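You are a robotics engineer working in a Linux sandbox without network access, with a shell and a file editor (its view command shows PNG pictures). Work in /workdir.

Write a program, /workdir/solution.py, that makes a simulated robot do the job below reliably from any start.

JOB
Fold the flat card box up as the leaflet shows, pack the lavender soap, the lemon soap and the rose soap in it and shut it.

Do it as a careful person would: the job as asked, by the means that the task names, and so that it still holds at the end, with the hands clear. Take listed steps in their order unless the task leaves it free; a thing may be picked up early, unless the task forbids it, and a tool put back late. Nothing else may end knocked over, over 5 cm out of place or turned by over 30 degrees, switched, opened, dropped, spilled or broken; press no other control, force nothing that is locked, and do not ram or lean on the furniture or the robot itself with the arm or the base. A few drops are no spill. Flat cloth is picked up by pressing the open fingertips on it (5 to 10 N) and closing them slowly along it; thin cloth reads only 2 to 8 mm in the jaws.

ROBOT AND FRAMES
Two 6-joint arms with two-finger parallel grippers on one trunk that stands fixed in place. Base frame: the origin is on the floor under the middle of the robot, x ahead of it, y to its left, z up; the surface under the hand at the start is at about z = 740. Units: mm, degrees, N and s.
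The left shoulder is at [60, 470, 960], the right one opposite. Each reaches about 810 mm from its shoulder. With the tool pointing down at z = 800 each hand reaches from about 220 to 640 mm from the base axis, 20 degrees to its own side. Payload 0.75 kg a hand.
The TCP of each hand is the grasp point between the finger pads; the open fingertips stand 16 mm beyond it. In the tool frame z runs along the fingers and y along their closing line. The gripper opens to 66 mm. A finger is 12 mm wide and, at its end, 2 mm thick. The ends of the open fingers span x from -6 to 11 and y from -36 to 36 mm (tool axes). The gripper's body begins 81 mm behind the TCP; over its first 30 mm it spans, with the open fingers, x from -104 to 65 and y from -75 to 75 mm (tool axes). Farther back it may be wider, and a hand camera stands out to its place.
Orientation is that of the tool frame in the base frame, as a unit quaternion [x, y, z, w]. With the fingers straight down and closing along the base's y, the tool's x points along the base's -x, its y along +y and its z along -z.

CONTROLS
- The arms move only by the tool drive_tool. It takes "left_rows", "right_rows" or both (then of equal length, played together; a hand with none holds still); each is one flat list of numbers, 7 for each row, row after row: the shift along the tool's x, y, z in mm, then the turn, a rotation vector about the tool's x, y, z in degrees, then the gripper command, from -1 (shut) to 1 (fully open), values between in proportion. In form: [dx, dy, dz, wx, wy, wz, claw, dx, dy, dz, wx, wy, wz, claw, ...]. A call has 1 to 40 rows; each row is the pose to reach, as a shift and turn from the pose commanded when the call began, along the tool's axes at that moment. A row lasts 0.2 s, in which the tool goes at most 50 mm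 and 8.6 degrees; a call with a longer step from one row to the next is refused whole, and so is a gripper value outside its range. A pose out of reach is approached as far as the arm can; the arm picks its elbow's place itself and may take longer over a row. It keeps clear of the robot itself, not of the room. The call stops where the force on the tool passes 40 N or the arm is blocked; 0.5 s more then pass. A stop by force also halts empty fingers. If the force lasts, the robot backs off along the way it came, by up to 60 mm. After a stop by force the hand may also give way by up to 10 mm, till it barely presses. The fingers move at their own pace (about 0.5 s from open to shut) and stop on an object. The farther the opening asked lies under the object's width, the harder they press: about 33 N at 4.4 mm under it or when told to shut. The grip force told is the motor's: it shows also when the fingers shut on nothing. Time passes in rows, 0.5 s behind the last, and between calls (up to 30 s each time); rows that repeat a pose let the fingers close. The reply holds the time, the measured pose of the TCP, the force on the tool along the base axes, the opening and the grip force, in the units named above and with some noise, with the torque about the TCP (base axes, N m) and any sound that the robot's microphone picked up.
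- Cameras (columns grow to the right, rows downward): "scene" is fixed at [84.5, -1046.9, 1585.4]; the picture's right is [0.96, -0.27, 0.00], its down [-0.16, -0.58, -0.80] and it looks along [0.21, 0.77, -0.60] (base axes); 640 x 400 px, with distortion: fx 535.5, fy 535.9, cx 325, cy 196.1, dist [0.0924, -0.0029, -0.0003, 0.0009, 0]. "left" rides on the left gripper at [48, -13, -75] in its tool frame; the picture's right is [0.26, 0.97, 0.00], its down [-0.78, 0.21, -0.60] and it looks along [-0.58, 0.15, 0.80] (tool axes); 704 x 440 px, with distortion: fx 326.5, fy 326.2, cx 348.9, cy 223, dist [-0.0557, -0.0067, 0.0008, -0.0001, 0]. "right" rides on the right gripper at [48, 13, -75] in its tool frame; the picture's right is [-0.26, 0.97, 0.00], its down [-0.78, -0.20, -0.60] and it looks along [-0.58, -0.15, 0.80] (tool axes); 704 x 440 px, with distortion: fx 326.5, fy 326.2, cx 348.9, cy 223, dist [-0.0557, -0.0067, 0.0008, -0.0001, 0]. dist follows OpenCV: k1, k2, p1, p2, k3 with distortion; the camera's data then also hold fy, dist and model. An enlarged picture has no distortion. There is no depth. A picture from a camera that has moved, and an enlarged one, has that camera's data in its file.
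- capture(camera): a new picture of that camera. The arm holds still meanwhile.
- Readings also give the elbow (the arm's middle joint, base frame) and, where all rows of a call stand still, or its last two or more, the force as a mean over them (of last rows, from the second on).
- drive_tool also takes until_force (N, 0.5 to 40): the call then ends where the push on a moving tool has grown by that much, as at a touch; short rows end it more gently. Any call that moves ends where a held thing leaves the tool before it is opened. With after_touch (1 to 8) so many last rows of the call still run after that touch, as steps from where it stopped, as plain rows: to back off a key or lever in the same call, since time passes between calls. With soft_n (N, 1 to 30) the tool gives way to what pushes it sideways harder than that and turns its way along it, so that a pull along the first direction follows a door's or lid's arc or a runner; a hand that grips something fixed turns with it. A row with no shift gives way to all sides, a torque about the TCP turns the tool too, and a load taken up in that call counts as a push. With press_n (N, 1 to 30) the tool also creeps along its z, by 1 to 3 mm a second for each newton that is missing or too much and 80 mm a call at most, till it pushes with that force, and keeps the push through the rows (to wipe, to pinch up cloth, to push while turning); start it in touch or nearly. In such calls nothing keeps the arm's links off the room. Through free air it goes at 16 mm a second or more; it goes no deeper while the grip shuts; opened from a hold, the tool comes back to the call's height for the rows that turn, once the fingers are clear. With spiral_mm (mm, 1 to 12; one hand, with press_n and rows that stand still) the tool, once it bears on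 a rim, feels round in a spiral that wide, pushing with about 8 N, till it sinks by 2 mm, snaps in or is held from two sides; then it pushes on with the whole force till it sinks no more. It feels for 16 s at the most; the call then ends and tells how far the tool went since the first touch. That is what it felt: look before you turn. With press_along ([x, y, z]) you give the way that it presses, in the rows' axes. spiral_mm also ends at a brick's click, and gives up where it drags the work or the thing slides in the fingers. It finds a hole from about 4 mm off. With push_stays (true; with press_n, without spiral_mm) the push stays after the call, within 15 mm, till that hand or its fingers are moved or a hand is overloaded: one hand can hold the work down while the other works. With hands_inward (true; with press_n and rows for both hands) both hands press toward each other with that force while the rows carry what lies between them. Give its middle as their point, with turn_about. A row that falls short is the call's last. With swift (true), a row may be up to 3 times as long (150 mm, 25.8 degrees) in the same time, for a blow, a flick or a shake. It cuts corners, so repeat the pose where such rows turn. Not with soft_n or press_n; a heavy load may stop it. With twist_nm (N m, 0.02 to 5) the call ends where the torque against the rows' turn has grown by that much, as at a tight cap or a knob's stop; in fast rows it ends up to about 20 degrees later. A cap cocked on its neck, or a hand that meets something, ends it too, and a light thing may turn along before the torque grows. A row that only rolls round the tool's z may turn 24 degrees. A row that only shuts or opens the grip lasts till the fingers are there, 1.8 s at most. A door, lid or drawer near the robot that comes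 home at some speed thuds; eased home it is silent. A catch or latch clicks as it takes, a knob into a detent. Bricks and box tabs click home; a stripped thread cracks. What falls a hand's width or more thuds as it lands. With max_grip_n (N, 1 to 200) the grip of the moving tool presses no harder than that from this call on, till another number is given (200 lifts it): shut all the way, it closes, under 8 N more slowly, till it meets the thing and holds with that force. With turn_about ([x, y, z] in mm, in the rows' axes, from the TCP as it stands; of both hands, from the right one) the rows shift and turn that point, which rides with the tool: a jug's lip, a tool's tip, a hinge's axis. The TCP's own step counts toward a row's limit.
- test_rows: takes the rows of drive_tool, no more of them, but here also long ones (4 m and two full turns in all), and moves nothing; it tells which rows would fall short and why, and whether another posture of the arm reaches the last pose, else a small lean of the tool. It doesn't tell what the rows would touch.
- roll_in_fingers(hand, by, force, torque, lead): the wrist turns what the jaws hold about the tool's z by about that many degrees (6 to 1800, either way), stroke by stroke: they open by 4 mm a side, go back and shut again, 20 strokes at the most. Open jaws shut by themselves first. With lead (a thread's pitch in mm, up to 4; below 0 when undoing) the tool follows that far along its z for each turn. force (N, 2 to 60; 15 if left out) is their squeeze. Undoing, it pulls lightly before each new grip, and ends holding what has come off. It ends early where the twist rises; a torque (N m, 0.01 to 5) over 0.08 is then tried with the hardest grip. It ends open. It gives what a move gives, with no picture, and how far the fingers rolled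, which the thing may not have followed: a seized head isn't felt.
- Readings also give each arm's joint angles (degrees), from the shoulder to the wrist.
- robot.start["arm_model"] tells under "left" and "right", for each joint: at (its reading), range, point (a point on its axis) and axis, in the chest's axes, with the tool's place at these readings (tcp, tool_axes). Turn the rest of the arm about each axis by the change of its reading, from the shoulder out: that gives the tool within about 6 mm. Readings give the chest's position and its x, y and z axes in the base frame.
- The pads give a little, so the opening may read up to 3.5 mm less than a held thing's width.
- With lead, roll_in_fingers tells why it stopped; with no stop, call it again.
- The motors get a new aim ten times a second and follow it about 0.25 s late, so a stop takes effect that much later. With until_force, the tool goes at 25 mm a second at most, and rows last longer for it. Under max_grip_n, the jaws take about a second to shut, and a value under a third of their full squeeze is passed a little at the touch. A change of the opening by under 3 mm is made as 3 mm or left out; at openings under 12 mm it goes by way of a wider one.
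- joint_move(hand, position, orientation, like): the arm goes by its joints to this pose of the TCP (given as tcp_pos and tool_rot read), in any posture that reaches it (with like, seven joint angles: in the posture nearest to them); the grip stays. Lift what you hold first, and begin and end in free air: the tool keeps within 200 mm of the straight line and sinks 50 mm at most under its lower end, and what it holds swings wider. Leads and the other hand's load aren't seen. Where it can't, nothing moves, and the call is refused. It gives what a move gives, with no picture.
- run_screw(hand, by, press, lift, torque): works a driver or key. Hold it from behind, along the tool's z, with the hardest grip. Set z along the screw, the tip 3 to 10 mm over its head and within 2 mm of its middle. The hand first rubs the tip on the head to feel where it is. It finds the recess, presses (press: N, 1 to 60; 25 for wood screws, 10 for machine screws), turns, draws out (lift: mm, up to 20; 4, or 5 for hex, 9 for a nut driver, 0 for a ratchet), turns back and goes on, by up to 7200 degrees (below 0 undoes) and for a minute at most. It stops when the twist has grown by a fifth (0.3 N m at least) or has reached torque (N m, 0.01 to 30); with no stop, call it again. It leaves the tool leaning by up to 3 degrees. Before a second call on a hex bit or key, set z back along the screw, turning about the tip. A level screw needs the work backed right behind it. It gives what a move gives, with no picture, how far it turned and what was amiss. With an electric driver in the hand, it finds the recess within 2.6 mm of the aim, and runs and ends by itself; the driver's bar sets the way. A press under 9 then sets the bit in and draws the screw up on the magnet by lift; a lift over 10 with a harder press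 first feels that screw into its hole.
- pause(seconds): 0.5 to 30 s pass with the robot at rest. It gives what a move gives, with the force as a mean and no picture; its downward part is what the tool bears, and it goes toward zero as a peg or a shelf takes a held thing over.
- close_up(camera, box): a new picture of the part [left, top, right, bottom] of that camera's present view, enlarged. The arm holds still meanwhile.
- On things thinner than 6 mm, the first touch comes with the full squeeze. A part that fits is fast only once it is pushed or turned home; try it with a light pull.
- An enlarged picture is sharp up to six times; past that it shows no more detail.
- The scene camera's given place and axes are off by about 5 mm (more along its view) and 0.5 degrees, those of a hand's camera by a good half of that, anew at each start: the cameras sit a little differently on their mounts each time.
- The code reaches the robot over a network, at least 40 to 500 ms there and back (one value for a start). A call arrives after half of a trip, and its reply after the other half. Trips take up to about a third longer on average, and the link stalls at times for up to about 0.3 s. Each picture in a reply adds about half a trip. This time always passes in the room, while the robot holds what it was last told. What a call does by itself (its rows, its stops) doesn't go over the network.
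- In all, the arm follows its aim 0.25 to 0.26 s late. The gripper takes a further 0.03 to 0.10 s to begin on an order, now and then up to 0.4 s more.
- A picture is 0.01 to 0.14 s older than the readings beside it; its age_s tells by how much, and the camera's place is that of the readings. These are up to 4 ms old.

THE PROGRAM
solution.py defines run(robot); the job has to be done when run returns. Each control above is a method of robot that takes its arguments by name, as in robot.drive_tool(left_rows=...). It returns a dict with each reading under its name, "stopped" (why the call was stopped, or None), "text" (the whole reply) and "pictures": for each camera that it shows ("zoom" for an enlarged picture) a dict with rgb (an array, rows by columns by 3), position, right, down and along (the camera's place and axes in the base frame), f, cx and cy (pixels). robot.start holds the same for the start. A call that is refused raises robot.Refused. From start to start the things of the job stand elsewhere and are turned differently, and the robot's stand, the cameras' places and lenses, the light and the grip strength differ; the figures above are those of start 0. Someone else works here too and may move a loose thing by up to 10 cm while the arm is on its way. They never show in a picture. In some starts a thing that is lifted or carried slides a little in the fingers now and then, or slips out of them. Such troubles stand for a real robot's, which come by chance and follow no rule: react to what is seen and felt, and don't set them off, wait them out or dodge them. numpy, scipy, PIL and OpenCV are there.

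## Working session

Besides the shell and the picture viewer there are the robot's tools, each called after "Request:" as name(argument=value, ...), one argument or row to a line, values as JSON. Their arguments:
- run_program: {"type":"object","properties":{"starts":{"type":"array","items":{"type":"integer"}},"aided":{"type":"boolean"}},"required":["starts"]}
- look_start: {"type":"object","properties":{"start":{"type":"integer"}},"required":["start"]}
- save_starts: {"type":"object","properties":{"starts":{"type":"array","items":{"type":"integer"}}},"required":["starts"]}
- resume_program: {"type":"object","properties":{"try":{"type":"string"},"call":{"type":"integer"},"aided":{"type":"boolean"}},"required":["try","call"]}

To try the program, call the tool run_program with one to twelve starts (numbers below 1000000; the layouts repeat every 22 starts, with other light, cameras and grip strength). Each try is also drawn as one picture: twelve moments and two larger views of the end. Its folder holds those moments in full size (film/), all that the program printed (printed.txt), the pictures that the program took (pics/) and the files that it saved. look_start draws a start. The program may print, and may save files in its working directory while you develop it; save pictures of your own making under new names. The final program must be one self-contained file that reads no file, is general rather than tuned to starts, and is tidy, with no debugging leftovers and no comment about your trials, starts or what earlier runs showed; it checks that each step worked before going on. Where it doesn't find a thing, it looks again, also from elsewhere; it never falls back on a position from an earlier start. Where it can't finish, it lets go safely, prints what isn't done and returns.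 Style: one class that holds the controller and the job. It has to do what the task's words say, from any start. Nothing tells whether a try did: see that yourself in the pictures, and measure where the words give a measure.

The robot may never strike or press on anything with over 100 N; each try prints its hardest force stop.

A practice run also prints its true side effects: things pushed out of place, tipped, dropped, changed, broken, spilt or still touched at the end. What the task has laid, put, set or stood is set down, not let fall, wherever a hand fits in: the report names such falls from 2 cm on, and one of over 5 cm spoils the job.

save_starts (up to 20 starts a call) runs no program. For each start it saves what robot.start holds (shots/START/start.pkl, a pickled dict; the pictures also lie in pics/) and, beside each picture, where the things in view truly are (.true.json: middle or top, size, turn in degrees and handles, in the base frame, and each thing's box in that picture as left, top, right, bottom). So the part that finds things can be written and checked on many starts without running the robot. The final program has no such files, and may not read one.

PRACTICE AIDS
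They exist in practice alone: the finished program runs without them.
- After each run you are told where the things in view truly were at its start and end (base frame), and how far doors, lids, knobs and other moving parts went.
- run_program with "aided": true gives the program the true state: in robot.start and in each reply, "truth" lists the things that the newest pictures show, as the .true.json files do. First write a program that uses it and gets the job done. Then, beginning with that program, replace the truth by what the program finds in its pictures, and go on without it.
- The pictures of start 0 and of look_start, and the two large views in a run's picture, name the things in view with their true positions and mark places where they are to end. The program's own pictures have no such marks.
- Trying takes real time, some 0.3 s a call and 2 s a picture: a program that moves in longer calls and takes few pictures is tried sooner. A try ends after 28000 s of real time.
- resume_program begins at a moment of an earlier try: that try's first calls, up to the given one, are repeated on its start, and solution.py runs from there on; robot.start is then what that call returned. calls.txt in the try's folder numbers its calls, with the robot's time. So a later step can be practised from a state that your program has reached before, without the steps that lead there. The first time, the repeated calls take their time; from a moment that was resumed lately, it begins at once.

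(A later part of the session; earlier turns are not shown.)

```bash
cd /workdir; for r in 046 047 048 054 056 060 067; do echo "=== $r"; cat runs/${r}_start1/solution.py; done
```

```text
=== 046
import sys; sys.path.insert(0,'/workdir')
from feas import *
def do(j,o,mv,look=True):
    p=j.arrange(Step(o,mv)); descr(j,p); j.perform(p,look=look); print(); return p
def job(j):
    fixmap(j); j.holding={}
    for n in ('side+','side-'):
        p=do(j,j.wall_options(n,156,90,11,5.5,26),fam(n)); j.angles[n]=90; j.truth(); j.adopt()
    j.check('sides')
    for n in EARS:
        do(j,j.twist_options(n,153,90,33,15),[n,'side'+n[-1]]); j.angles[n]=90; j.truth(); j.adopt()
    j.check('ears')
    do(j,j.wall_options('front wall',112,57,9,3.5,38),FRONT); j.angles['front wall']=52; j.truth(); j.adopt(); j.check('front')
    verbose(FRONT+EARS[:2]+['side+','side-'])
    do(j,j.roll_options(),FRONT+EARS[:2],False); j.truth(); j.adopt(); j.check('roll')
def run(robot): session(robot,job,'027_start1/cal')
=== 047
import sys; sys.path.insert(0,'/workdir')
from feas import *
def do(j,o,mv,look=True):
    p=j.arrange(Step(o,mv)); descr(j,p); j.perform(p,look=look); print(); return p
def job(j):
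    def nt(s,hand,key,extra):
        if key.track is None and key.speed in(30,): print(s.tr(FRONT))
        else: Dev.brief(s,hand,key,extra)
    Dev.note=nt
    do(j,j.wall_options('front wall',112,57,10,3.5,38),FRONT,False); j.angles['front wall']=52; j.truth(); j.adopt(); j.check('front')
    verbose(FRONT+EARS[:2]+['side+','side-'])
    do(j,j.roll_options(),FRONT+EARS[:2],False); j.truth(); j.adopt(); j.check('roll')
def run(robot): session(robot,job,'046_start1/ears')
=== 048
import sys; sys.path.insert(0,'/workdir')
from feas import *
def do(j,o,mv,look=True):
    p=j.arrange(Step(o,mv)); descr(j,p); 
    if DBG: p=p._replace(keys=[k._replace(speed=k.speed and k.speed+i*.01) for i,k in enumerate(p.keys)])
    j.perform(p,look=look); print(); return p
DBG=1
def job(j):
    verbose(FRONT+EARS[:2]+['side+','side-'])
    do(j,j.roll_options(),FRONT+EARS[:2],False); j.truth(); j.adopt(); j.check('roll')
def run(robot): session(robot,job,'047_start1/front')
=== 054
import sys; sys.path.insert(0,'/workdir')
from feas import *
def do(j,o,mv,look=True):
    p=j.arrange(Step(o,mv)); descr(j,p); 
    if DBG: p=p._replace(keys=[k._replace(speed=k.speed and k.speed+i*.01) for i,k in enumerate(p.keys)])
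    j.perform(p,look=look); print(); return p
DBG=1
def job(j):
    verbose(['back wall','lid','flap'],(0,-150,100),600)
    do(j,j.wall_options('back wall',103,52,8,1.3,8),LID,False); j.truth('',(0,-100,100),600); j.adopt(); j.check('lid')
def run(robot): session(robot,job,'052_start1/pre')
=== 056
import sys; sys.path.insert(0,'/workdir')
from feas import *
def do(j,o,mv,look=True):
    p=j.arrange(j.best_plan,Step(o,mv)); descr(j,p); 
    if DBG: p=p._replace(keys=[k._replace(speed=k.speed and k.speed+i//3*.01) for i,k in enumerate(p.keys)])
    j.perform(p,look=look); print(); return p
DBG=1
def job(j):
    j.angles.update({'back wall':44,'lid':5,'flap':1.5})
    print('look',j.look('right','back wall')); j.truth('',(0,-100,100),600)
    for n,top,rest in (('wing+',145,86),('wing-',152,90)):
        verbose([n,'back wall','lid','flap'],(0,-150,100),600)
        do(j,j.twist_options(n,{n:top},{n:rest},(24,54),(62,72,52),None),[n,'flap','lid'],False); j.angles[n]=rest; j.truth('',(0,-100,100),600); j.adopt()
    j.check('wings')
    print('look',j.look('right','back wall')); j.truth('',(0,-100,100),600)
    n='flap'; verbose([n,'back wall','lid'],(0,-200,100),600); bw=j.angles['back wall']
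    do(j,j.twist_options(n,{n:140,'back wall':bw-20,'lid':0},{n:84,'back wall':bw-4,'lid':4},(22,0),(0,20,-20,35,-35),None),LID,False); j.angles.update({n:84,'back wall':bw-4,'lid':4}); j.truth('',(0,-100,100),600); j.adopt()
    print('look',j.look('right','back wall')); j.truth('',(0,-100,100),600)
    j.check('flap')
def run(robot): session(robot,job,'054_start1/lid')
=== 060
import sys; sys.path.insert(0,'/workdir')
from exp_shut import *
def job(j):
    j.angles.update({'wing+':84,'wing-':88,'flap':0,'back wall':33})
    n='wing+'; p=j.arrange(j.best_plan,Step(j.twist_options(n,{n:156},{n:91},(24,54),(62,72,52),None),[n,'flap','lid'])); descr(j,p); j.perform(p); j.angles[n]=91; j.truth('',(0,-100,100),600)
    print('look',j.look('right','back wall')); bw=j.angles['back wall']; n='flap'
    p=j.arrange(j.best_plan,Step(j.twist_options(n,{n:132,'back wall':bw-12,'lid':0},{n:76,'back wall':bw-6,'lid':4},(22,0),(0,20,-20,35,-35),None),LID)); descr(j,p); j.perform(p)
    j.angles.update({n:76,'back wall':bw-8,'lid':5}); print('look',j.look('right','back wall')); j.truth('',(0,-100,100),600)
    j.check('flap')
    for n in HUES:
        for k in range(4):
            try: j.pack(n)
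            except Trouble as e: print('trouble',e)
            if n in j.packed: break
    j.park('left'); j.truth(); j.check('soaps')
    shut(j)
def shut(j):
    p,later,key,g=plan(j)
    Dev.note=lambda s,h,k,e: st(s,'%s err %s ex %.1f'%([round(v) for v in k.angles.values()],s.tip(h)-apply(k.pose,TIP),e)) if k.track is not None else None
    j.perform(p)
    j.angles.update(p.keys[-1].angles)
    j.let_go('left'); st(j,'released')
    j.travel('left',Way(j.box@shift(0,35,10)@g,0))
    j.follow('right',later); j.angles.update(later[-1].angles)
    j.check('landed')
    R=j.box[:3,:3]
    def both(slope,fold,back,dy,dz,f,tag):
        k=key(slope,120,30,fold)
        j.move({'right':[Way(j.box@k.pose,0,R@(k.force+[0,back,0]))],'left':[Way(j.box@shift(0,dy,dz)@g,0,R@[0,-f,0])]},speed=20); st(j,tag)
    both(168,5,0,12,0,0,'near')
    both(168,5,2,4,0,3,'push3')
    both(169,6,4,0,0,6,'push6')
    both(171,7,5,0,-6,8,'push8')
    both(174,9,0,25,0,0,'away')
    both(180,12,0,35,0,0,'down')
    both(180,20,0,35,0,0,'hard')
    both(178,0,0,35,0,0,'soft')
    both(150,0,0,35,0,0,'off')
    j.robot.pause(seconds=10); st(j,'10 s')
def run(robot): session(robot,job,'056_start1/wings')
=== 067
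import sys; sys.path.insert(0,'/workdir')
from feas import *
def st(j,tag):
    t=quiet_truth(j,(0,40,50),380); print(tag,{short(k):v for k,v in t.items() if k in('lid','back wall','lid flap')},'tips',j.tip('right'),j.tip('left'))
def job(j):
    Dev.note=lambda s,h,k,e: st(s,'%s ex %.1f'%([round(v) for v in k.angles.values()],e)) if sum(k.angles.values())>150 else None
    print(j.angles)
    print(j.shut())
    j.robot.pause(seconds=10); st(j,'10 s'); j.check('shut'); j.park(*HANDS); j.truth()
def run(robot): session(robot,job,'060_start1/soaps')
```

```bash
cd /workdir; for r in 046 047 048 050; do echo "=== $r"; cut -c1-260 runs/${r}_start1/printed.txt | head -70; done
```

```text
=== 046
plan 10.0 right hold [-58.   0.   3.] tilt 38 q [ 32.8  37.4  95.1   7.8  49.  -17.4] [ 59.9  48.7  82.2  53.3  26.3 -97.8]
 13:1/0/16 13:-2/-1/14 34:-1/-2/15 54:-2/-2/12 78:7/0/10 104:-1/-0/9 130:-4/-2/7 156:9/4/18 156:4/6/20
  truth  [339.0, -128.0, 741.0] 135.0 0 {'ls': 92, 'lfe': -35, 'lbe': -36}
   model [ 336.2 -127.   742.5  -45. ] {'s+': 90} t 189.0
carry right [355. -80.] -32.9696297576216
plan 10.0 left hold [19. 64.  3.] tilt 19 q [ 62.   38.9  92.1  -4.2  43.8 -57.8] [44.2 53.9 63.8 21.7 61.6 28.3]
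 13:5/3/15 13:0/3/18 34:-14/-2/8 54:0/-2/9 78:0/-2/7 104:1/-1/7 130:-0/-2/13 156:6/3/32 156:-1/3/17
  truth  [358.0, -82.0, 741.0] 147.0 0 {'rfe': -38, 'ls': 91, 'lfe': -35, 'rs': 93, 'lbe': -35, 'rbe': -38}
   model [356.4 -79.3 742.5 -33. ] {'s+': 92, 's-': 90, 'fe+': -35, 'be+': -36} t 274.8
checkpoint sides call 103 t 274.8
carry left [ 370. -100.] -44.9952878147085
plan 10.0 right hold [-30.  -0.   3.] tilt 12 q [  39.6   60.1   43.7   10.    80.6 -113.1] [  64.7   63.1   43.7   -8.5   63.6 -151. ]

  truth  [374.0, -102.0, 741.0] 135.0 0 {'rs': 92, 'lfe': 87, 'ls': 90, 'rfe': -38, 'rbe': -38, 'lbe': -35}
   model [ 371.4 -100.1  742.5  -44.7] {'s+': 91, 's-': 93, 'fe+': 90, 'fe-': -38, 'be+': -35, 'be-': -38} t 338.3
plan 10.0 left hold [ -0. -60.   3.] tilt 36 q [54.8 60.8 41.9  0.4 79.5 -5.2] [ 62.3  29.1 125.9 -95.3  24.3 164.6]

  truth  [375.0, -101.0, 741.0] 135.0 0 {'rfe': 89, 'rs': 92, 'rbe': -38, 'ls': 90, 'lbe': -35, 'lfe': 87}
   model [374.6 -99.6 742.5 -44.7] {'s+': 90, 's-': 92, 'fe+': 87, 'fe-': 90, 'be+': -35, 'be-': -38} t 395.0
plan 10.0 right hold [-30.  30.   3.] tilt 12 q [ 41.6  26.5 108.2   0.1  45.2 102.1] [ 59.7  58.9  52.3  -2.2  57.  137.6]

  truth  [375.0, -101.0, 741.0] 135.0 0 {'lbe': 89, 'rs': 92, 'rfe': 89, 'ls': 89, 'lfe': 87, 'rbe': -38}
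   model [ 373.2 -100.   742.5  -44.9] {'s+': 90, 's-': 92, 'fe+': 87, 'fe-': 89, 'be+': 90, 'be-': -38} t 444.8
carry left [ 385. -120.] -20.902542315316488
plan 5.0 right hold [-0. 30.  3.] tilt 24 q [  55.7   21.1  119.7  -15.4   34.8 -106.2] [56.1 63.  46.6 12.1 49.2 68.8]

  truth  [387.0, -123.0, 741.0] 159.0 0 {'rbe': 86, 'rfe': 89, 'lfe': 87, 'rs': 91, 'ls': 89, 'lbe': 89}
   model [ 384.6 -119.8  742.5  -20.8] {'s+': 89, 's-': 92, 'fe+': 87, 'fe-': 89, 'be+': 89, 'be-': 90} t 510.1
checkpoint ears call 165 t 510.1
plan 10.0 left hold [-60. -34.   3.] tilt 15 q [  49.3   44.    81.7    6.7   51.6 -155.5] [ 45.   34.7 102.4  21.6  45.6  61. ]
 5:0/0/9 5:0/0/9 10:-2/-0/9 10:-12/-2/6 10:-3/-2/12 10:-5/-2/13 10:-4/-2/14 10:-4/-2/16 10:-4/-2/15
  truth  [388.0, -124.0, 741.0] 159.0 0 {'rs': 91, 'rbe': 86, 'iw': -1, 'rfe': 89, 'wt': -1, 'lbe': 89, 'fw': 2, 'ls': 89, 'lfe': 86}
   model [ 386.7 -121.8  742.5  -20.7] {'s+': 89, 's-': 91, 'fe+': 87, 'fe-': 89, 'be+': 89, 'be-': 86, 'fwl': 52} t 585.8
checkpoint front call 194 t 585.8
Traceback (most recent call last):
  File "/workdir/devj.py", line 38, in session
    try: f(j)
         ~^^^
  File "solution.py", line 15, in job
    do(j,j.roll_options(),FRONT+EARS[:2],False); j.truth(); j.adopt(); j.check('roll')
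    ~~^^^^^^^^^^^^^^^^^^^^^^^^^^^^^^^^^^^^^^^^^
  File "solution.py", line 4, in do
    p=j.arrange(Step(o,mv)); descr(j,p); j.perform(p,look=look); print(); return p
  File "/workdir/sol.py", line 1100, in arrange
    raise Trouble('there is no place for the box where the hands can work on it')
sol.Trouble: there is no place for the box where the hands can work on it

end t 585.8 real 1111
=== 047
plan 10.0 left hold [-60. -34.   3.] tilt 15 q [  49.3   44.    81.7    6.7   51.6 -155.5] [ 45.   34.7 102.4  21.6  45.6  61. ]
[0.4, 0.3, 0.0]
[0.3, 0.7, 0.8]
 5:0/0/11 10:-2/-0/10 10:-2/-1/6 10:-2/-2/14 10:0/-1/13 10:1/-1/14 10:1/-1/16 10:-0/-1/16
  truth  [387.0, -124.0, 741.0] 159.0 0 {'rs': 91, 'rbe': 86, 'wt': 2, 'rfe': 89, 'lbe': 89, 'fw': 40, 'ls': 89, 'lfe': 87}
   model [ 384.6 -119.8  742.5  -20.8] {'s+': 89, 's-': 91, 'fe+': 87, 'fe-': 89, 'be+': 89, 'be-': 86, 'fwl': 52} t 579.4
checkpoint front call 191 t 579.4
plan 10.0 left hold [ 30. -60.   3.] tilt 3 q [  59.9   55.1   54.3  -15.2   55.8 -133.9] [38.8 35.8 98.1  4.4 46.8 39. ]
    [90, 40, 12] err [-1.6 -1.  -3.8] ex -1.2 F 16 gap 45.1 [90.8, 51.9, 10.3, 96.3, 96.6, 88.7, 90.5]
    [87, 70, 13] err [-1.8 -0.8 -5.1] ex -2.0 F 10 gap 45.9 [90.6, 85.3, 9.4, 93.3, 93.1, 88.8, 90.5]
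    [85, 94, 14] err [-1.8  0.2 -1. ] ex -2.0 F 15 gap 46.2 [89.8, 98.3, 14.1, 91.3, 89.6, 90.3, 90.5]
    [85, 94, 14] err [-1.7  0.1 -1.2] ex -2.0 F 15 gap 46.6 [90.0, 98.5, 14.1, 90.1, 89.6, 90.3, 90.5]
    [88, 92, 22] err [2.9 1.4 1.4] ex -1.8 F 14 gap 38.5 [90.6, 98.5, 14.6, 90.1, 90.1, 90.4, 90.6]
    [88, 90, 45] err [0.9 0.9 0.1] ex -1.9 F 8 gap 35.9 [90.5, 98.6, 38.8, 90.0, 90.0, 90.4, 90.6]
    [90, 90, 84] err [-1.4 -6.3  5.1] ex -1.9 F 13 gap 20.4 [88.7, 95.6, 63.8, 89.6, 89.6, 90.4, 90.6]
    [90, 90, 90] err [-1.1 -0.2  5.2] ex -1.9 F 24 gap 19.6 [89.3, 91.1, 69.3, 89.6, 89.6, 90.4, 90.6]
    [90, 90, 90] err [ 0.4  1.5 -1.6] ex -1.9 F 6 gap 30.0 [52.2, 57.7, 41.7, 87.7, 89.0, 90.4, 90.6]

  truth  [388.0, -124.0, 741.0] 159.0 0 {'iw': 42, 'lbe': 89, 'wt': 58, 'fw': 52, 'ls': 90, 'rfe': 89, 'lfe': 88, 'rbe': 86, 'rs': 91}
   model [ 384.6 -119.8  742.5  -20.8] {'s+': 89, 's-': 91, 'fe+': 87, 'fe-': 89, 'be+': 89, 'be-': 86, 'fwl': 40, 'wtp': 2} t 624.6
checkpoint roll call 216 t 624.6
end t 624.6 real 272
=== 048
plan 10.0 left hold [ 30. -60.   3.] tilt 3 q [  59.7   55.8   55.5  -15.4   53.9 -133.6] [38.8 35.8 98.1  4.4 46.8 39. ]
    [40, 2, 0] err [-0.9  0.7 -2. ] ex 0.0 F 2 gap 45.9 [39.5, 2.2, 0.0, 86.7, 89.0, 89.1, 90.7]
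    [40, 2, 0] err [ 6.  11.8  4.1] ex 0.0 F 18 gap 45.1 [37.9, 2.2, 0.0, 86.7, 89.0, 89.1, 90.7]
    [70, 8, 6] err [ 0.5 -4.7  5.5] ex 0.0 F 12 gap 45.9 [75.2, 5.1, 2.1, 88.5, 89.0, 88.9, 90.7]
    [90, 10, 8] err [-2.  -3.5 -0.9] ex 0.0 F 15 gap 45.5 [90.5, 13.0, 8.8, 90.1, 90.0, 88.9, 90.7]
    [90, 40, 12] err [-1.5 -0.5 -2.3] ex -0.7 F 17 gap 45.1 [90.8, 47.9, 10.3, 95.4, 95.7, 88.7, 90.5]
    [87, 70, 13] err [-1.5 -1.2 -3.8] ex -2.0 F 9 gap 45.9 [90.6, 81.4, 9.5, 93.0, 93.3, 88.7, 90.5]
    [85, 94, 14] err [-1.4  0.5 -0.4] ex -2.0 F 14 gap 46.2 [88.6, 97.9, 13.3, 89.5, 89.5, 90.0, 90.5]
    [88, 92, 22] err [3.3 2.9 2.1] ex -1.8 F 14 gap 42.9 [89.2, 98.0, 15.4, 89.6, 89.6, 90.1, 90.5]
    [88, 90, 45] err [-3.  -2.3 -3.3] ex -1.9 F 7 gap 40.3 [89.7, 98.0, 39.7, 89.6, 89.6, 90.1, 90.5]
    [90, 90, 90] err [-7.3 -1.9 -9. ] ex -1.9 F 9 gap 37.7 [89.7, 97.5, 53.8, 89.6, 89.6, 90.1, 90.5]
    [90, 90, 90] err [-6.9 -2.5  0.3] ex -1.9 F 21 gap 37.0 [89.4, 97.1, 53.8, 89.6, 89.6, 90.1, 90.5]
    [90, 90, 90] err [-6.4 -3.9 -1.6] ex -1.9 F 5 gap 37.7 [88.4, 96.5, 53.5, 89.5, 89.5, 90.1, 90.5]
    [90, 90, 90] err [-6.3 -8.7 -1.6] ex -1.9 F 12 gap 23.3 [88.7, 89.6, 72.4, 89.5, 89.6, 90.1, 90.5]
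    [90, 90, 90] err [-4.9 -1.7 -1.9] ex -1.9 F 12 gap 8.5 [90.0, 70.5, 109.6, 89.6, 89.6, 90.1, 90.5]
    [90, 90, 90] err [-1.7  1.6 -0.9] ex -1.9 F 6 gap 20.4 [89.8, 69.6, 108.8, 89.6, 89.6, 90.1, 90.5]
    [90, 90, 90] err [-0.6 -0.3 -2.8] ex -1.9 F 6 gap 20.4 [89.8, 69.6, 108.7, 89.6, 89.6, 90.1, 90.5]

  truth  [388.0, -125.0, 741.0] 159.0 0 {'wt': 70, 'lbe': 89, 'iw': 109, 'fw': 90, 'ls': 90, 'rfe': 90, 'lfe': 90, 'rbe': 86, 'rs': 90}
   model [ 384.6 -119.8  742.5  -20.8] {'s+': 89, 's-': 91, 'fe+': 87, 'fe-': 89, 'be+': 89, 'be-': 86, 'fwl': 40, 'wtp': 2} t 636.7
checkpoint roll call 230 t 636.7
end t 636.7 real 141
=== 050
plan 10.0 left hold [ 30. -60.   3.] tilt 3 q [  57.9   58.7   51.1  -10.5   58.6 -138.3] [38.8 35.8 98.1  4.4 46.8 39. ]
    [200, 0] err [ 0.1 -0.4 -0.6] ex 0.0 F 12 gap 30.3 [89.8, 69.6, 108.5, 89.6, None, 90.1, 90.5]
    [200, 0] err [-1.2  0.7 -1.5] ex 0.0 F 3 gap 30.3 [89.8, 69.7, 108.4, 89.6, None, 90.1, 90.5]
    [200, 0] err [-1.6 -1.6 -1.9] ex 0.0 F 5 gap 8.1 [90.0, 71.0, 109.2, 89.6, None, 90.1, 90.5]
    [20, 0] err [-1.5 -1.5 -2. ] ex 0.0 F 11 gap 8.5 [89.9, 71.2, 108.9, 89.6, None, 90.1, 90.5]
    [14, 0] err [-1.6 -1.5 -1.9] ex 0.0 F 10 gap 8.5 [89.9, 71.4, 108.8, 89.6, None, 90.1, 90.5]
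    [10, 0] err [-1.6 -1.5 -1.9] ex 0.0 F 9 gap 8.9 [89.9, 71.5, 108.7, 89.6, None, 90.1, 90.5]
    [10, 8] err [-1.3 -1.6 -2.4] ex 0.0 F 11 gap 8.9 [89.8, 75.5, 104.8, 89.6, None, 90.1, 90.5]
  ! 658.2 None {'heard': 'click, click'}
    [10, 14] err [-1.8 -1.7 -3.3] ex 0.0 F 15 gap 8.9 [89.6, 80.3, 100.1, 89.6, None, 90.1, 90.5]
    [10, 18] err [-2.8 -1.6 -6.5] ex 0.0 F 18 gap 9.2 [89.6, 80.4, 100.1, 89.6, None, 90.1, 90.5]
    [7, 10] err [-3.7 -1.4 -7.7] ex 0.0 F 11 gap 8.9 [89.6, 80.4, 100.1, 89.6, None, 90.1, 90.5]
    [7, 0] err [-3.8 -1.2 -7.5] ex 0.0 F 8 gap 8.9 [89.6, 80.4, 100.1, 89.6, None, 90.1, 90.5]
    [200, 0] err [-3.4  0.9 -7.4] ex 0.0 F 4 gap 20.0 [89.5, 80.2, 98.9, 89.6, None, 90.1, 90.5]
    [200, 0] err [-1.2 -0.6 -2. ] ex 0.0 F 5 gap 20.0 [89.5, 80.2, 98.8, 89.6, None, 90.1, 90.5]

  truth  [388.0, -124.0, 741.0] 159.0 0 {'wt': 80, 'lbe': 89, 'iw': 99, 'fw': 90, 'ls': 90, 'lfe': 90, 'rbe': 86, 'rs': 90}
   model [ 384.6 -119.8  742.5  -20.8] {'s+': 90, 's-': 90, 'fe+': 90, 'fe-': 90, 'be+': 89, 'be-': 86, 'fwl': 90, 'wtp': 70, 'iwl': 109} t 670.5
checkpoint roll call 258 t 670.5
end t 670.5 real 105
```

```bash
cd /workdir; for r in 054 056 060 061 067; do echo "=== $r"; grep -v '^    \[' runs/${r}_start1/printed.txt | cut -c1-240 | head -40; done; cat dev.py
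```

```text
=== 054
carry left [355. -40.] -9.295134148834999
plan 10.0 right hold [ 0.  93.2 19.5] tilt 0 q [46.3  9.1 87.5  4.8 76.6 54.5] [  53.3   46.2   73.1    0.4   60.3 -135.9]

  truth  [358.0, -44.0, 741.0] 170.0 0 {'iw': 99, 'fw': 90, 'wt': 82, 'lf': 2, 'rs': 90, 'ls': 90, 'l': 6, 'lbe': 89, 'rbe': 86}
   model [358.3 -40.4 742.5  -9. ] {'s+': 90, 's-': 90, 'fe+': 90, 'fe-': 90, 'be+': 89, 'be-': 86, 'fwl': 90, 'wtp': 80, 'iwl': 99} t 799.0
checkpoint lid call 319 t 799.0
end t 799.0 real 253
=== 056
look 220
  truth  [358.0, -44.0, 741.0] 170.0 0 {'iw': 99, 'fw': 90, 'wt': 82, 'rfe': 90, 'rs': 90, 'ls': 90, 'lf': 1, 'l': 6, 'lbe': 89}
   model [355.1 -42.2 742.5  -9.4] {'s+': 90, 's-': 90, 'fe+': 90, 'fe-': 90, 'be+': 89, 'be-': 86, 'fwl': 90, 'wtp': 82, 'iwl': 99, 'bwl': 37, 'ld': 5, 'fp': 2} t 803.0
carry left [415.   0.] -33.423493718226794
plan 10.0 right hold [ 0.  93.1 19.5] tilt 0 q [ 39.4  -2.3 127.7  -4.   31.6 -29.4] [44.  57.1 51.4  0.3 71.4 10.6]

  truth  [419.0, -4.0, 741.0] 147.0 0 {'iw': 98, 'fw': 90, 'wt': 82, 'rfe': 90, 'lf': -7, 'llw': 84, 'rs': 90, 'ls': 90, 'l': 6, 'lbe': 89}
   model [415.5  -2.2 742.5 -33.3] {'s+': 90, 's-': 90, 'fe+': 90, 'fe-': 90, 'be+': 89, 'be-': 86, 'fwl': 90, 'wtp': 82, 'iwl': 99, 'bwl': 37, 'ld': 5, 'w+': 86, 'fp': 2} t 876.1
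plan 8.0 right hold [ 0.  93.1 19.5] tilt 0 q [ 55.7  -4.1 130.   20.4  34.6   3.4] [44.  57.1 51.4  0.3 71.4 10.6]

  truth  [419.0, -4.0, 741.0] 147.0 0 {'iw': 98, 'fw': 90, 'wt': 83, 'rfe': 90, 'rlw': 88, 'rs': 90, 'ls': 90, 'l': 6, 'lbe': 89}
   model [415.5  -2.2 742.5 -33.3] {'s+': 90, 's-': 90, 'fe+': 90, 'fe-': 90, 'be+': 89, 'be-': 86, 'fwl': 90, 'wtp': 82, 'iwl': 98, 'bwl': 37, 'ld': 6, 'w+': 84, 'w-': 90, 'fp': -7} t 912.0
checkpoint wings call 362 t 912.0
look 215
  truth  [419.0, -4.0, 741.0] 147.0 0 {'iw': 98, 'fw': 90, 'wt': 83, 'rfe': 90, 'rs': 90, 'ls': 90, 'lbe': 89, 'rbe': 86, 'bw': 33}
   model [416.3  -2.1 742.5 -33.1] {'s+': 90, 's-': 90, 'fe+': 90, 'fe-': 90, 'be+': 89, 'be-': 86, 'fwl': 90, 'wtp': 83, 'iwl': 98, 'bwl': 33, 'ld': 6, 'w+': 84, 'w-': 88} t 917.0
carry left [385. -20.] -9.05556404804122
plan 10.0 right hold [ 0.  93.1 19.5] tilt 0 q [ 42.4  24.1 106.2 -20.8  78.8  61.3] [  49.3   46.4   72.6    0.4   60.7 -140.3]

  truth  [390.0, -19.0, 741.0] 171.0 0 {'iw': 97, 'fw': 90, 'wt': 83, 'rfe': 90, 'lf': 81, 'rs': 90, 'ls': 90, 'l': 5, 'rlw': 88, 'llw': 83}
   model [386.5 -18.4 742.5  -9.5] {'s+': 90, 's-': 90, 'fe+': 90, 'fe-': 90, 'be+': 89, 'be-': 86, 'fwl': 90, 'wtp': 83, 'iwl': 98, 'bwl': 29, 'ld': 4, 'w+': 84, 'w-': 88, 'fp': 84} t 981.9
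look 265
  truth  [390.0, -19.0, 741.0] 171.0 0 {'iw': 97, 'fw': 90, 'wt': 83, 'rfe': 90, 'rs': 90, 'ls': 90, 'lf': 81, 'rbe': 86, 'lbe': 88, 'bw': 16}
   model [387.4 -15.5 742.5  -9.1] {'s+': 90, 's-': 90, 'fe+': 90, 'fe-': 90, 'be+': 89, 'be-': 86, 'fwl': 90, 'wtp': 83, 'iwl': 97, 'bwl': 16, 'ld': 5, 'w+': 83, 'w-': 88, 'fp': 81} t 988.2
checkpoint flap call 393 t 988.2
end t 988.2 real 504
=== 060
plan 5.5 right hold [ 0.  93.1 19.5] tilt 0 q [ 48.7  -5.2 141.4 -59.7  18.7   6.8] [44.  57.1 51.4  0.3 71.4 10.6]
  truth  [418.0, -4.0, 741.0] 146.0 0 {'iw': 97, 'fw': 90, 'wt': 83, 'rfe': 90, 'lf': -7, 'llw': 88, 'rs': 90, 'ls': 90, 'l': 4, 'lbe': 89}
   model [415.7  -1.8 742.5 -32.9] {'s+': 90, 's-': 90, 'fe+': 90, 'fe-': 90, 'be+': 89, 'be-': 86, 'fwl': 90, 'wtp': 83, 'iwl': 98, 'bwl': 33, 'ld': 6, 'w+': 91, 'w-': 88} t 936.9
look 190
carry left [370. -20.] -9.43121682699281
plan 10.0 right hold [ 0.  93.1 19.5] tilt 0 q [ 43.5  20.  108.5 -19.2  78.8  61.2] [  50.6   44.9   75.8    0.4   59.1 -138.9]
look 254
  truth  [375.0, -20.0, 741.0] 170.0 0 {'iw': 97, 'fw': 90, 'wt': 84, 'rs': 90, 'ls': 90, 'rlw': 88, 'lf': 76, 'rbe': 86, 'lbe': 88, 'bw': 25}
   model [372.6 -19.7 742.5  -9.4] {'s+': 90, 's-': 90, 'fe+': 90, 'fe-': 90, 'be+': 89, 'be-': 86, 'fwl': 90, 'wtp': 83, 'iwl': 98, 'bwl': 25, 'ld': 5, 'w+': 91, 'w-': 88, 'fp': 76} t 1008.8
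checkpoint flap call 390 t 1008.8
drag left [-63.1  64.2   0. ] -> [-63.3  60.3  -0. ] tilt 12
drag left [-105.7   84.     0. ] -> [-111.1   88.6   -0. ] tilt 48
drag left [-89.2  80.3   0. ] -> [-88.5  79.   -0. ] tilt 30
  truth  [375.0, -20.0, 741.0] 170.0 0 {'lf': 76, 'llw': 88, 'l': 4, 'rlw': 88, 'bw': 25, 'lbe': 88}
   model [372.6 -19.7 742.5  -9.4] {'s+': 90, 's-': 90, 'fe+': 90, 'fe-': 90, 'be+': 89, 'be-': 86, 'fwl': 90, 'wtp': 83, 'iwl': 98, 'bwl': 25, 'ld': 5, 'w+': 91, 'w-': 88, 'fp': 76} t 1171.7
checkpoint soaps call 453 t 1171.7
18 options
plan 10.0 right hold [-0.  93.1 19.5] tilt 0 q [ 24.7  -3.7 128.5  58.8  43.2  -6.5] [  50.6   45.    75.5    0.4   59.2 -139. ]
guide 10 (45, 0, 0, 90)
  truth [36, 9] err [0.1 0.3 2.4] ex -1.1 [374.0, -22.0, 741.0] 170.0 0 {'iw': 97, 'fw': 90, 'wt': 84, 'lf': 76, 'rfe': 90, 'l': 6, 'llw': 88, 'rs': 90, 'ls': 90, 'rlw': 88}
     tips [   0.1 -256.5  151.8] [-0.2 94.1 17.8] F [ 0.  -1.4 -6.5] [ 0.3  0.8 20.7]
  truth [56, 14] err [-0.8 -1.2 -3.3] ex 0.2 [374.0, -22.0, 741.0] 170.0 0 {'iw': 97, 'fw': 90, 'wt': 84, 'lf': 76, 'rfe': 90, 'l': 9, 'llw': 88, 'rlw': 88, 'rs': 90, 'ls': 90}
     tips [  -0.8 -183.2  193.8] [-0.2 94.2 17.8] F [-4.9 -6.2 -0.3] [ 3.6 -1.2 22.3]
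  truth [70, 18] err [-2.6  0.2 -3.6] ex 0.2 [374.0, -22.0, 741.0] 170.0 0 {'iw': 97, 'fw': 90, 'wt': 84, 'lf': 76, 'rfe': 90, 'l': 11, 'llw': 88, 'rlw': 88, 'rs': 90, 'ls': 90}
     tips [  -2.6 -120.3  201.2] [-0.2 94.  17.8] F [-4.7 -7.5 -0.6] [-0.4  2.6 19.5]
  truth [82, 22] err [-2.4 -0.3 -3.3] ex -0.3 [374.0, -22.0, 741.0] 170.0 0 {'iw': 97, 'fw': 90, 'wt': 84, 'lf': 76, 'rfe': 90, 'l': 13, 'llw': 88, 'rlw': 88, 'rs': 90, 'ls': 90}
     tips [ -2.4 -70.  187.2] [-0.2 94.  17.8] F [-3.8 -8.7 -0.2] [ 0.   1.7 20.6]
  truth [90, 30] err [-1.3 -0.6 -2.6] ex -1.1 [374.0, -22.0, 741.0] 170.0 0 {'iw': 97, 'fw': 90, 'wt': 84, 'l': 29, 'rfe': 90, 'lf': 76, 'llw': 88, 'rlw': 88, 'rs': 90, 'ls': 90, 'bw': 90}
     tips [ -1.3 -33.4 160.7] [-0.2 94.  17.8] F [-4.7 -7.1  2.1] [-0.5  1.6 20.6]
  truth released [374.0, -22.0, 741.0] 170.0 0 {'wt': 83, 'l': 30, 'iw': 96, 'fw': 89, 'lf': 76, 'rfe': 90, 'llw': 88, 'rlw': 88, 'rs': 90, 'ls': 90, 'bw': 90}
     tips [ -1.7 -32.1 160.6] [-1. 93. 67.] F [-2.2 -6.   1.6] [ 1.3  1.1 -4.1]
  truth [90, 42] err [-2.1  0.2 -1.8] ex -1.3 [374.0, -22.0, 741.0] 170.0 0 {'l': 42, 'wt': 83, 'fw': 89, 'iw': 96, 'lf': 76, 'rfe': 90, 'llw': 88, 'rlw': 88, 'bw': 90, 'lbe': 90, 'ls': 90}
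     tips [ -2.1 -14.5 141.4] [ -0.1 120.3  73.5] F [-3.9 -8.1  2.5] [ 6.4 -2.9 -4.7]
  truth [90, 54] err [-2.1  0.2 -0.6] ex -1.8 [374.0, -22.0, 741.0] 170.0 0 {'l': 53, 'wt': 83, 'fw': 89, 'iw': 96, 'lf': 76, 'rfe': 90, 'llw': 88, 'rlw': 88, 'bw': 90, 'ls': 90, 'rs': 90}
     tips [ -2.1  -0.1 121.1] [ -0.1 120.5  73.7] F [-4.8 -8.2  2.9] [ 5.8 -2.5 -4.2]
  truth [90, 65] err [-1.8 -0.9 -1.8] ex -2.0 [374.0, -22.0, 741.0] 170.0 0 {'l': 64, 'wt': 83, 'lf': 76, 'fw': 89, 'iw': 96, 'rfe': 90, 'llw': 88, 'rlw': 88, 'ls': 90, 'rs': 90, 'bw': 90}
     tips [ -1.8  10.7 100.3] [ -0.2 120.9  74.2] F [-4.5 -8.6  2.8] [ 5.1 -2.8 -4. ]
  truth [90, 73] err [-1.4 -1.5 -1.1] ex -2.0 [374.0, -22.0, 741.0] 170.0 0 {'l': 72, 'lf': 76, 'wt': 83, 'fw': 89, 'iw': 96, 'rfe': 90, 'llw': 88, 'rlw': 88, 'ls': 90, 'rs': 90, 'bw': 90}
     tips [-1.4 16.3 85.5] [ -0.1 121.1  74.4] F [-4.4 -9.1  2.9] [ 5.6 -2.3 -3.6]
  truth [90, 78] err [-1.3 -1.2 -1.6] ex -2.0 [374.0, -22.0, 741.0] 170.0 0 {'l': 77, 'lf': 76, 'wt': 83, 'fw': 89, 'iw': 96, 'rfe': 90, 'llw': 88, 'rlw': 88, 'ls': 90, 'rs': 90, 'bw': 90}
=== 061
plan 6.5 right hold [ 0.  93.1 19.5] tilt 0 q [ 50.2  -6.2 142.6 -64.6  19.7  10. ] [44.  57.1 51.4  0.3 71.4 10.6]
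   {'wing+': np.float64(160.0)} 3.0 [150.3, -13.9, None, -0.9]
   {'wing+': 92} 37.7 [89.6, -2.1, None, 4.0]
  truth  [419.0, -4.0, 741.0] 147.0 0 {'iw': 97, 'fw': 90, 'wt': 83, 'rfe': 90, 'lf': -2, 'llw': 90, 'rs': 90, 'ls': 90, 'l': 4, 'lbe': 89}
   model [415.8  -1.7 742.5 -32.9] {'s+': 90, 's-': 90, 'fe+': 90, 'fe-': 90, 'be+': 89, 'be-': 86, 'fwl': 90, 'wtp': 83, 'iwl': 98, 'bwl': 33, 'ld': 6, 'w+': 92, 'w-': 88} t 937.6
look 212
carry left [385. -20.] -8.919993809384778
plan 10.0 right hold [-0.  93.1 19.5] tilt 0 q [ 43.4  38.  103.6 -24.7  75.4  67.1] [  49.1   46.6   72.3    0.4   60.8 -140.4]
look 184
  truth  [391.0, -19.0, 741.0] 170.0 0 {'iw': 97, 'fw': 90, 'wt': 84, 'rfe': 90, 'lfe': 90, 'rs': 90, 'ls': 90, 'lf': 103, 'rlw': 88, 'l': 2}
   model [388.8 -17.4 742.5  -9.3] {'s+': 90, 's-': 90, 'fe+': 90, 'fe-': 90, 'be+': 89, 'be-': 86, 'fwl': 90, 'wtp': 83, 'iwl': 98, 'ld': 2, 'w+': 92, 'w-': 88, 'fp': 100} t 1021.2
checkpoint flap call 402 t 1021.2
drag left [-62.   65.3   0. ] -> [-63.7  61.    0. ] tilt 12
drag left [-100.3   90.3    0. ] -> [-100.9   88.7   -0. ] tilt 30
  truth  [391.0, -19.0, 741.0] 170.0 0 {'lf': 103, 'llw': 90, 'rlw': 88, 'l': 2}
   model [388.8 -17.4 742.5  -9.3] {'s+': 90, 's-': 90, 'fe+': 90, 'fe-': 90, 'be+': 89, 'be-': 86, 'fwl': 90, 'wtp': 83, 'iwl': 98, 'ld': 2, 'w+': 92, 'w-': 88, 'fp': 100} t 1169.2
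checkpoint soaps call 458 t 1169.2
plan 10.0 right hold [-0.  93.1 19.5] tilt 0 q [ 47.3  20.9 104.7  52.8  27.5  14.4] [  49.    46.6   72.4    0.4   60.8 -140.4]
  truth [7, 4] err [2.9 0.2 3.6] ex -2.0 [391.0, -19.0, 741.0] 170.0 0 {'iw': 97, 'fw': 90, 'wt': 84, 'lf': 121, 'rfe': 90, 'lfe': 90, 'l': 4, 'rlw': 88, 'rs': 90, 'ls': 90, 'llw': 90}
     tips [ -27.1 -316.1   45.2] [-1.5 91.4 17.7]
  truth [33, 12] err [-1.1 -0.1  1.8] ex -2.0 [391.0, -19.0, 741.0] 170.0 0 {'iw': 97, 'fw': 90, 'wt': 84, 'rfe': 90, 'lfe': 90, 'lf': 103, 'rs': 90, 'ls': 90, 'rlw': 88, 'l': 4}
     tips [ -31.1 -258.6  148.8] [-1.5 91.5 17.7]
  truth [52, 18] err [-1.1 -1.4 -3.9] ex -0.4 [391.0, -19.0, 741.0] 170.0 0 {'iw': 97, 'fw': 90, 'wt': 84, 'rfe': 90, 'lfe': 90, 'rs': 90, 'ls': 90, 'rlw': 88, 'l': 4, 'lf': 103}
     tips [ -31.1 -185.8  191.5] [-1.5 91.5 17.7]
  truth [66, 22] err [-2.   0.5 -2.7] ex -0.7 [391.0, -19.0, 741.0] 170.0 0 {'iw': 97, 'fw': 90, 'wt': 84, 'rfe': 90, 'lfe': 90, 'rs': 90, 'ls': 90, 'rbe': 86, 'lbe': 88, 'rlw': 88}
     tips [ -32.  -122.6  201. ] [-1.5 91.4 17.7]
  truth [78, 26] err [-2.4 -0.7 -4.1] ex -1.0 [391.0, -19.0, 741.0] 170.0 0 {'iw': 97, 'fw': 90, 'wt': 84, 'rfe': 90, 'lfe': 90, 'rs': 90, 'ls': 90, 'rbe': 86, 'lbe': 88, 'bw': 7}
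     tips [-32.4 -73.3 186. ] [-1.5 91.4 17.7]
  truth [90, 30] err [-0.5 -1.8 -3.3] ex -1.2 [391.0, -19.0, 741.0] 170.0 0 {'iw': 97, 'fw': 90, 'wt': 84, 'rfe': 90, 'lfe': 90, 'rs': 90, 'ls': 90, 'rbe': 86, 'lbe': 88, 'bw': 7}
     tips [-30.5 -34.6 160. ] [-1.5 91.4 17.7]
  truth [90, 42] err [-1.7 -0.5 -1.3] ex -1.7 [391.0, -19.0, 741.0] 170.0 0 {'rs': 90, 'rbe': 86, 'wt': 83, 'lbe': 88, 'iw': 96, 'ls': 90, 'rfe': 90, 'fw': 89, 'bw': 7, 'lfe': 90, 'rlw': 88}
     tips [-31.7 -16.5 140.4] [-125.5  442.8  300. ]
  truth [90, 54] err [-0.9 -1.2 -0.4] ex -1.4 [391.0, -19.0, 741.0] 170.0 0 {'rs': 90, 'wt': 83, 'rbe': 86, 'iw': 96, 'rfe': 90, 'fw': 89, 'ls': 90, 'lbe': 88, 'lfe': 90, 'bw': 7, 'rlw': 88}
     tips [-30.9   0.1 122.6] [-125.6  443.   300. ]
  truth [90, 67] err [-1.  -1.3 -1.1] ex -1.7 [391.0, -19.0, 741.0] 170.0 0 {'rs': 90, 'wt': 83, 'iw': 96, 'rfe': 90, 'fw': 89, 'rbe': 86, 'ls': 90, 'lfe': 90, 'lbe': 88, 'bw': 7}
     tips [-31.   13.9  97.9] [-125.8  443.   299.9]
  truth [90, 78] err [-0.4 -2.  -0.5] ex -1.7 [391.0, -19.0, 741.0] 170.0 0 {'rs': 90, 'wt': 83, 'iw': 96, 'rfe': 90, 'fw': 89, 'rbe': 86, 'lfe': 90, 'ls': 90, 'lbe': 88, 'bw': 7}
     tips [-30.4  20.5  76.3] [-126.   443.   299.9]
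  truth [90, 84] err [-1.5 -1.2 -1.6] ex -2.0 [391.0, -19.0, 741.0] 170.0 0 {'rs': 90, 'wt': 83, 'iw': 96, 'rfe': 90, 'fw': 89, 'lfe': 90, 'rbe': 86, 'ls': 90, 'lbe': 88, 'bw': 7}
     tips [-31.5  23.4  62.6] [-126.2  443.2  299.9]
=== 067
{'floor': 0.0, 'side+': 90.0, 'side-': 90.4, 'front ear+': 89.6, 'front ear-': 89.6, 'back ear+': 88.6, 'back ear-': 86.2, 'front wall': 89.6, 'wall top': 82.8, 'inner wall': 97.7, 'back wall': np.float64(24.5432876617496), 'lid': 5, 'wing+
[90, 65] ex -0.0 {'l': 64.2, 'lf': 75.5, 'bw': 90.5} tips [ -0.2  12.  102.4] [-111.3  450.4  301.1]
[90, 73] ex -0.5 {'l': 72.4, 'lf': 75.5, 'bw': 90.5} tips [-0.2 18.5 85.9] [-111.5  450.5  301. ]
[90, 81] ex 0.0 {'lf': 75.5, 'l': 72.6, 'bw': 90.5} tips [-0.5 19.3 85.7] [  1.8 104.3  79.8]
[90, 81] ex 0.0 {'lf': 107.1, 'l': 78.0, 'bw': 85.7} tips [-0.5 19.4 85.6] [ 3.9 78.9 77.3]
[90, 81] ex 0.0 {'lf': 107.9, 'l': 84.1, 'bw': 86.5} tips [-0.5 24.4 71.5] [-0.4 81.1 56.8]
[90, 81] ex 0.0 {'l': 84.5, 'lf': 90.7, 'bw': 86.6} tips [-0.3 24.8 70.2] [ -0.8 135.9 104.3]
[90, 87] ex -1.5 {'l': 91.2, 'lf': 88.1, 'bw': 87.2} tips [-1.1 24.4 54.5] [ -1.2 136.1 104.3]
[90, 92] ex -1.8 {'l': 91.6, 'lf': 88.8, 'bw': 90.5} tips [-2.7 25.8 46.5] [ -1.3 136.3 104.5]
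[90, 90] ex -1.8 {'l': 94.6, 'lf': 85.2, 'bw': 87.5} tips [ -1.1   7.1 110.8] [ -1.3 136.8 105.2]
[np.float64(-3.3600021357375707), np.float64(-0.7514608349147449)]
10 s {'l': 94.6, 'lf': 85.2, 'bw': 87.5} tips [ -1.1   7.1 110.8] [ -1.3 136.8 105.2]
checkpoint shut call 490 t 1260.0
  truth  [374.0, -22.0, 741.0] 170.0 0 {'bw': 88, 'lbe': 89}
   model [372.  -20.4 742.5  -9.4] {'s+': 90, 's-': 90, 'fe+': 90, 'fe-': 90, 'be+': 89, 'be-': 86, 'fwl': 90, 'wtp': 83, 'iwl': 98, 'bwl': 90, 'ld': 90, 'w+': 91, 'w-': 88, 'fp': 76} t 1283.6
end t 1283.6 real 224
import pickle, numpy as np
class Rec:
    """Logs every call and reply (without pixels)."""
    def __init__(s, robot):
        s.r=robot; s.log=[('start',{},s.strip(robot.start))]; s.start=robot.start; s.Refused=robot.Refused
    def strip(s,r):
        d={k:v for k,v in r.items() if k!='pictures'}
        d['pictures']={c:{k:v for k,v in p.items() if k!='rgb'} for c,p in (r.get('pictures') or {}).items()}
        return d
    def __getattr__(s,n):
        f=getattr(s.r,n)
        def g(**k):
            r=f(**k); s.log.append((n,k,s.strip(r))); return r
        return g
    def save(s): pickle.dump(s.log,open('log.pkl','wb'))
```

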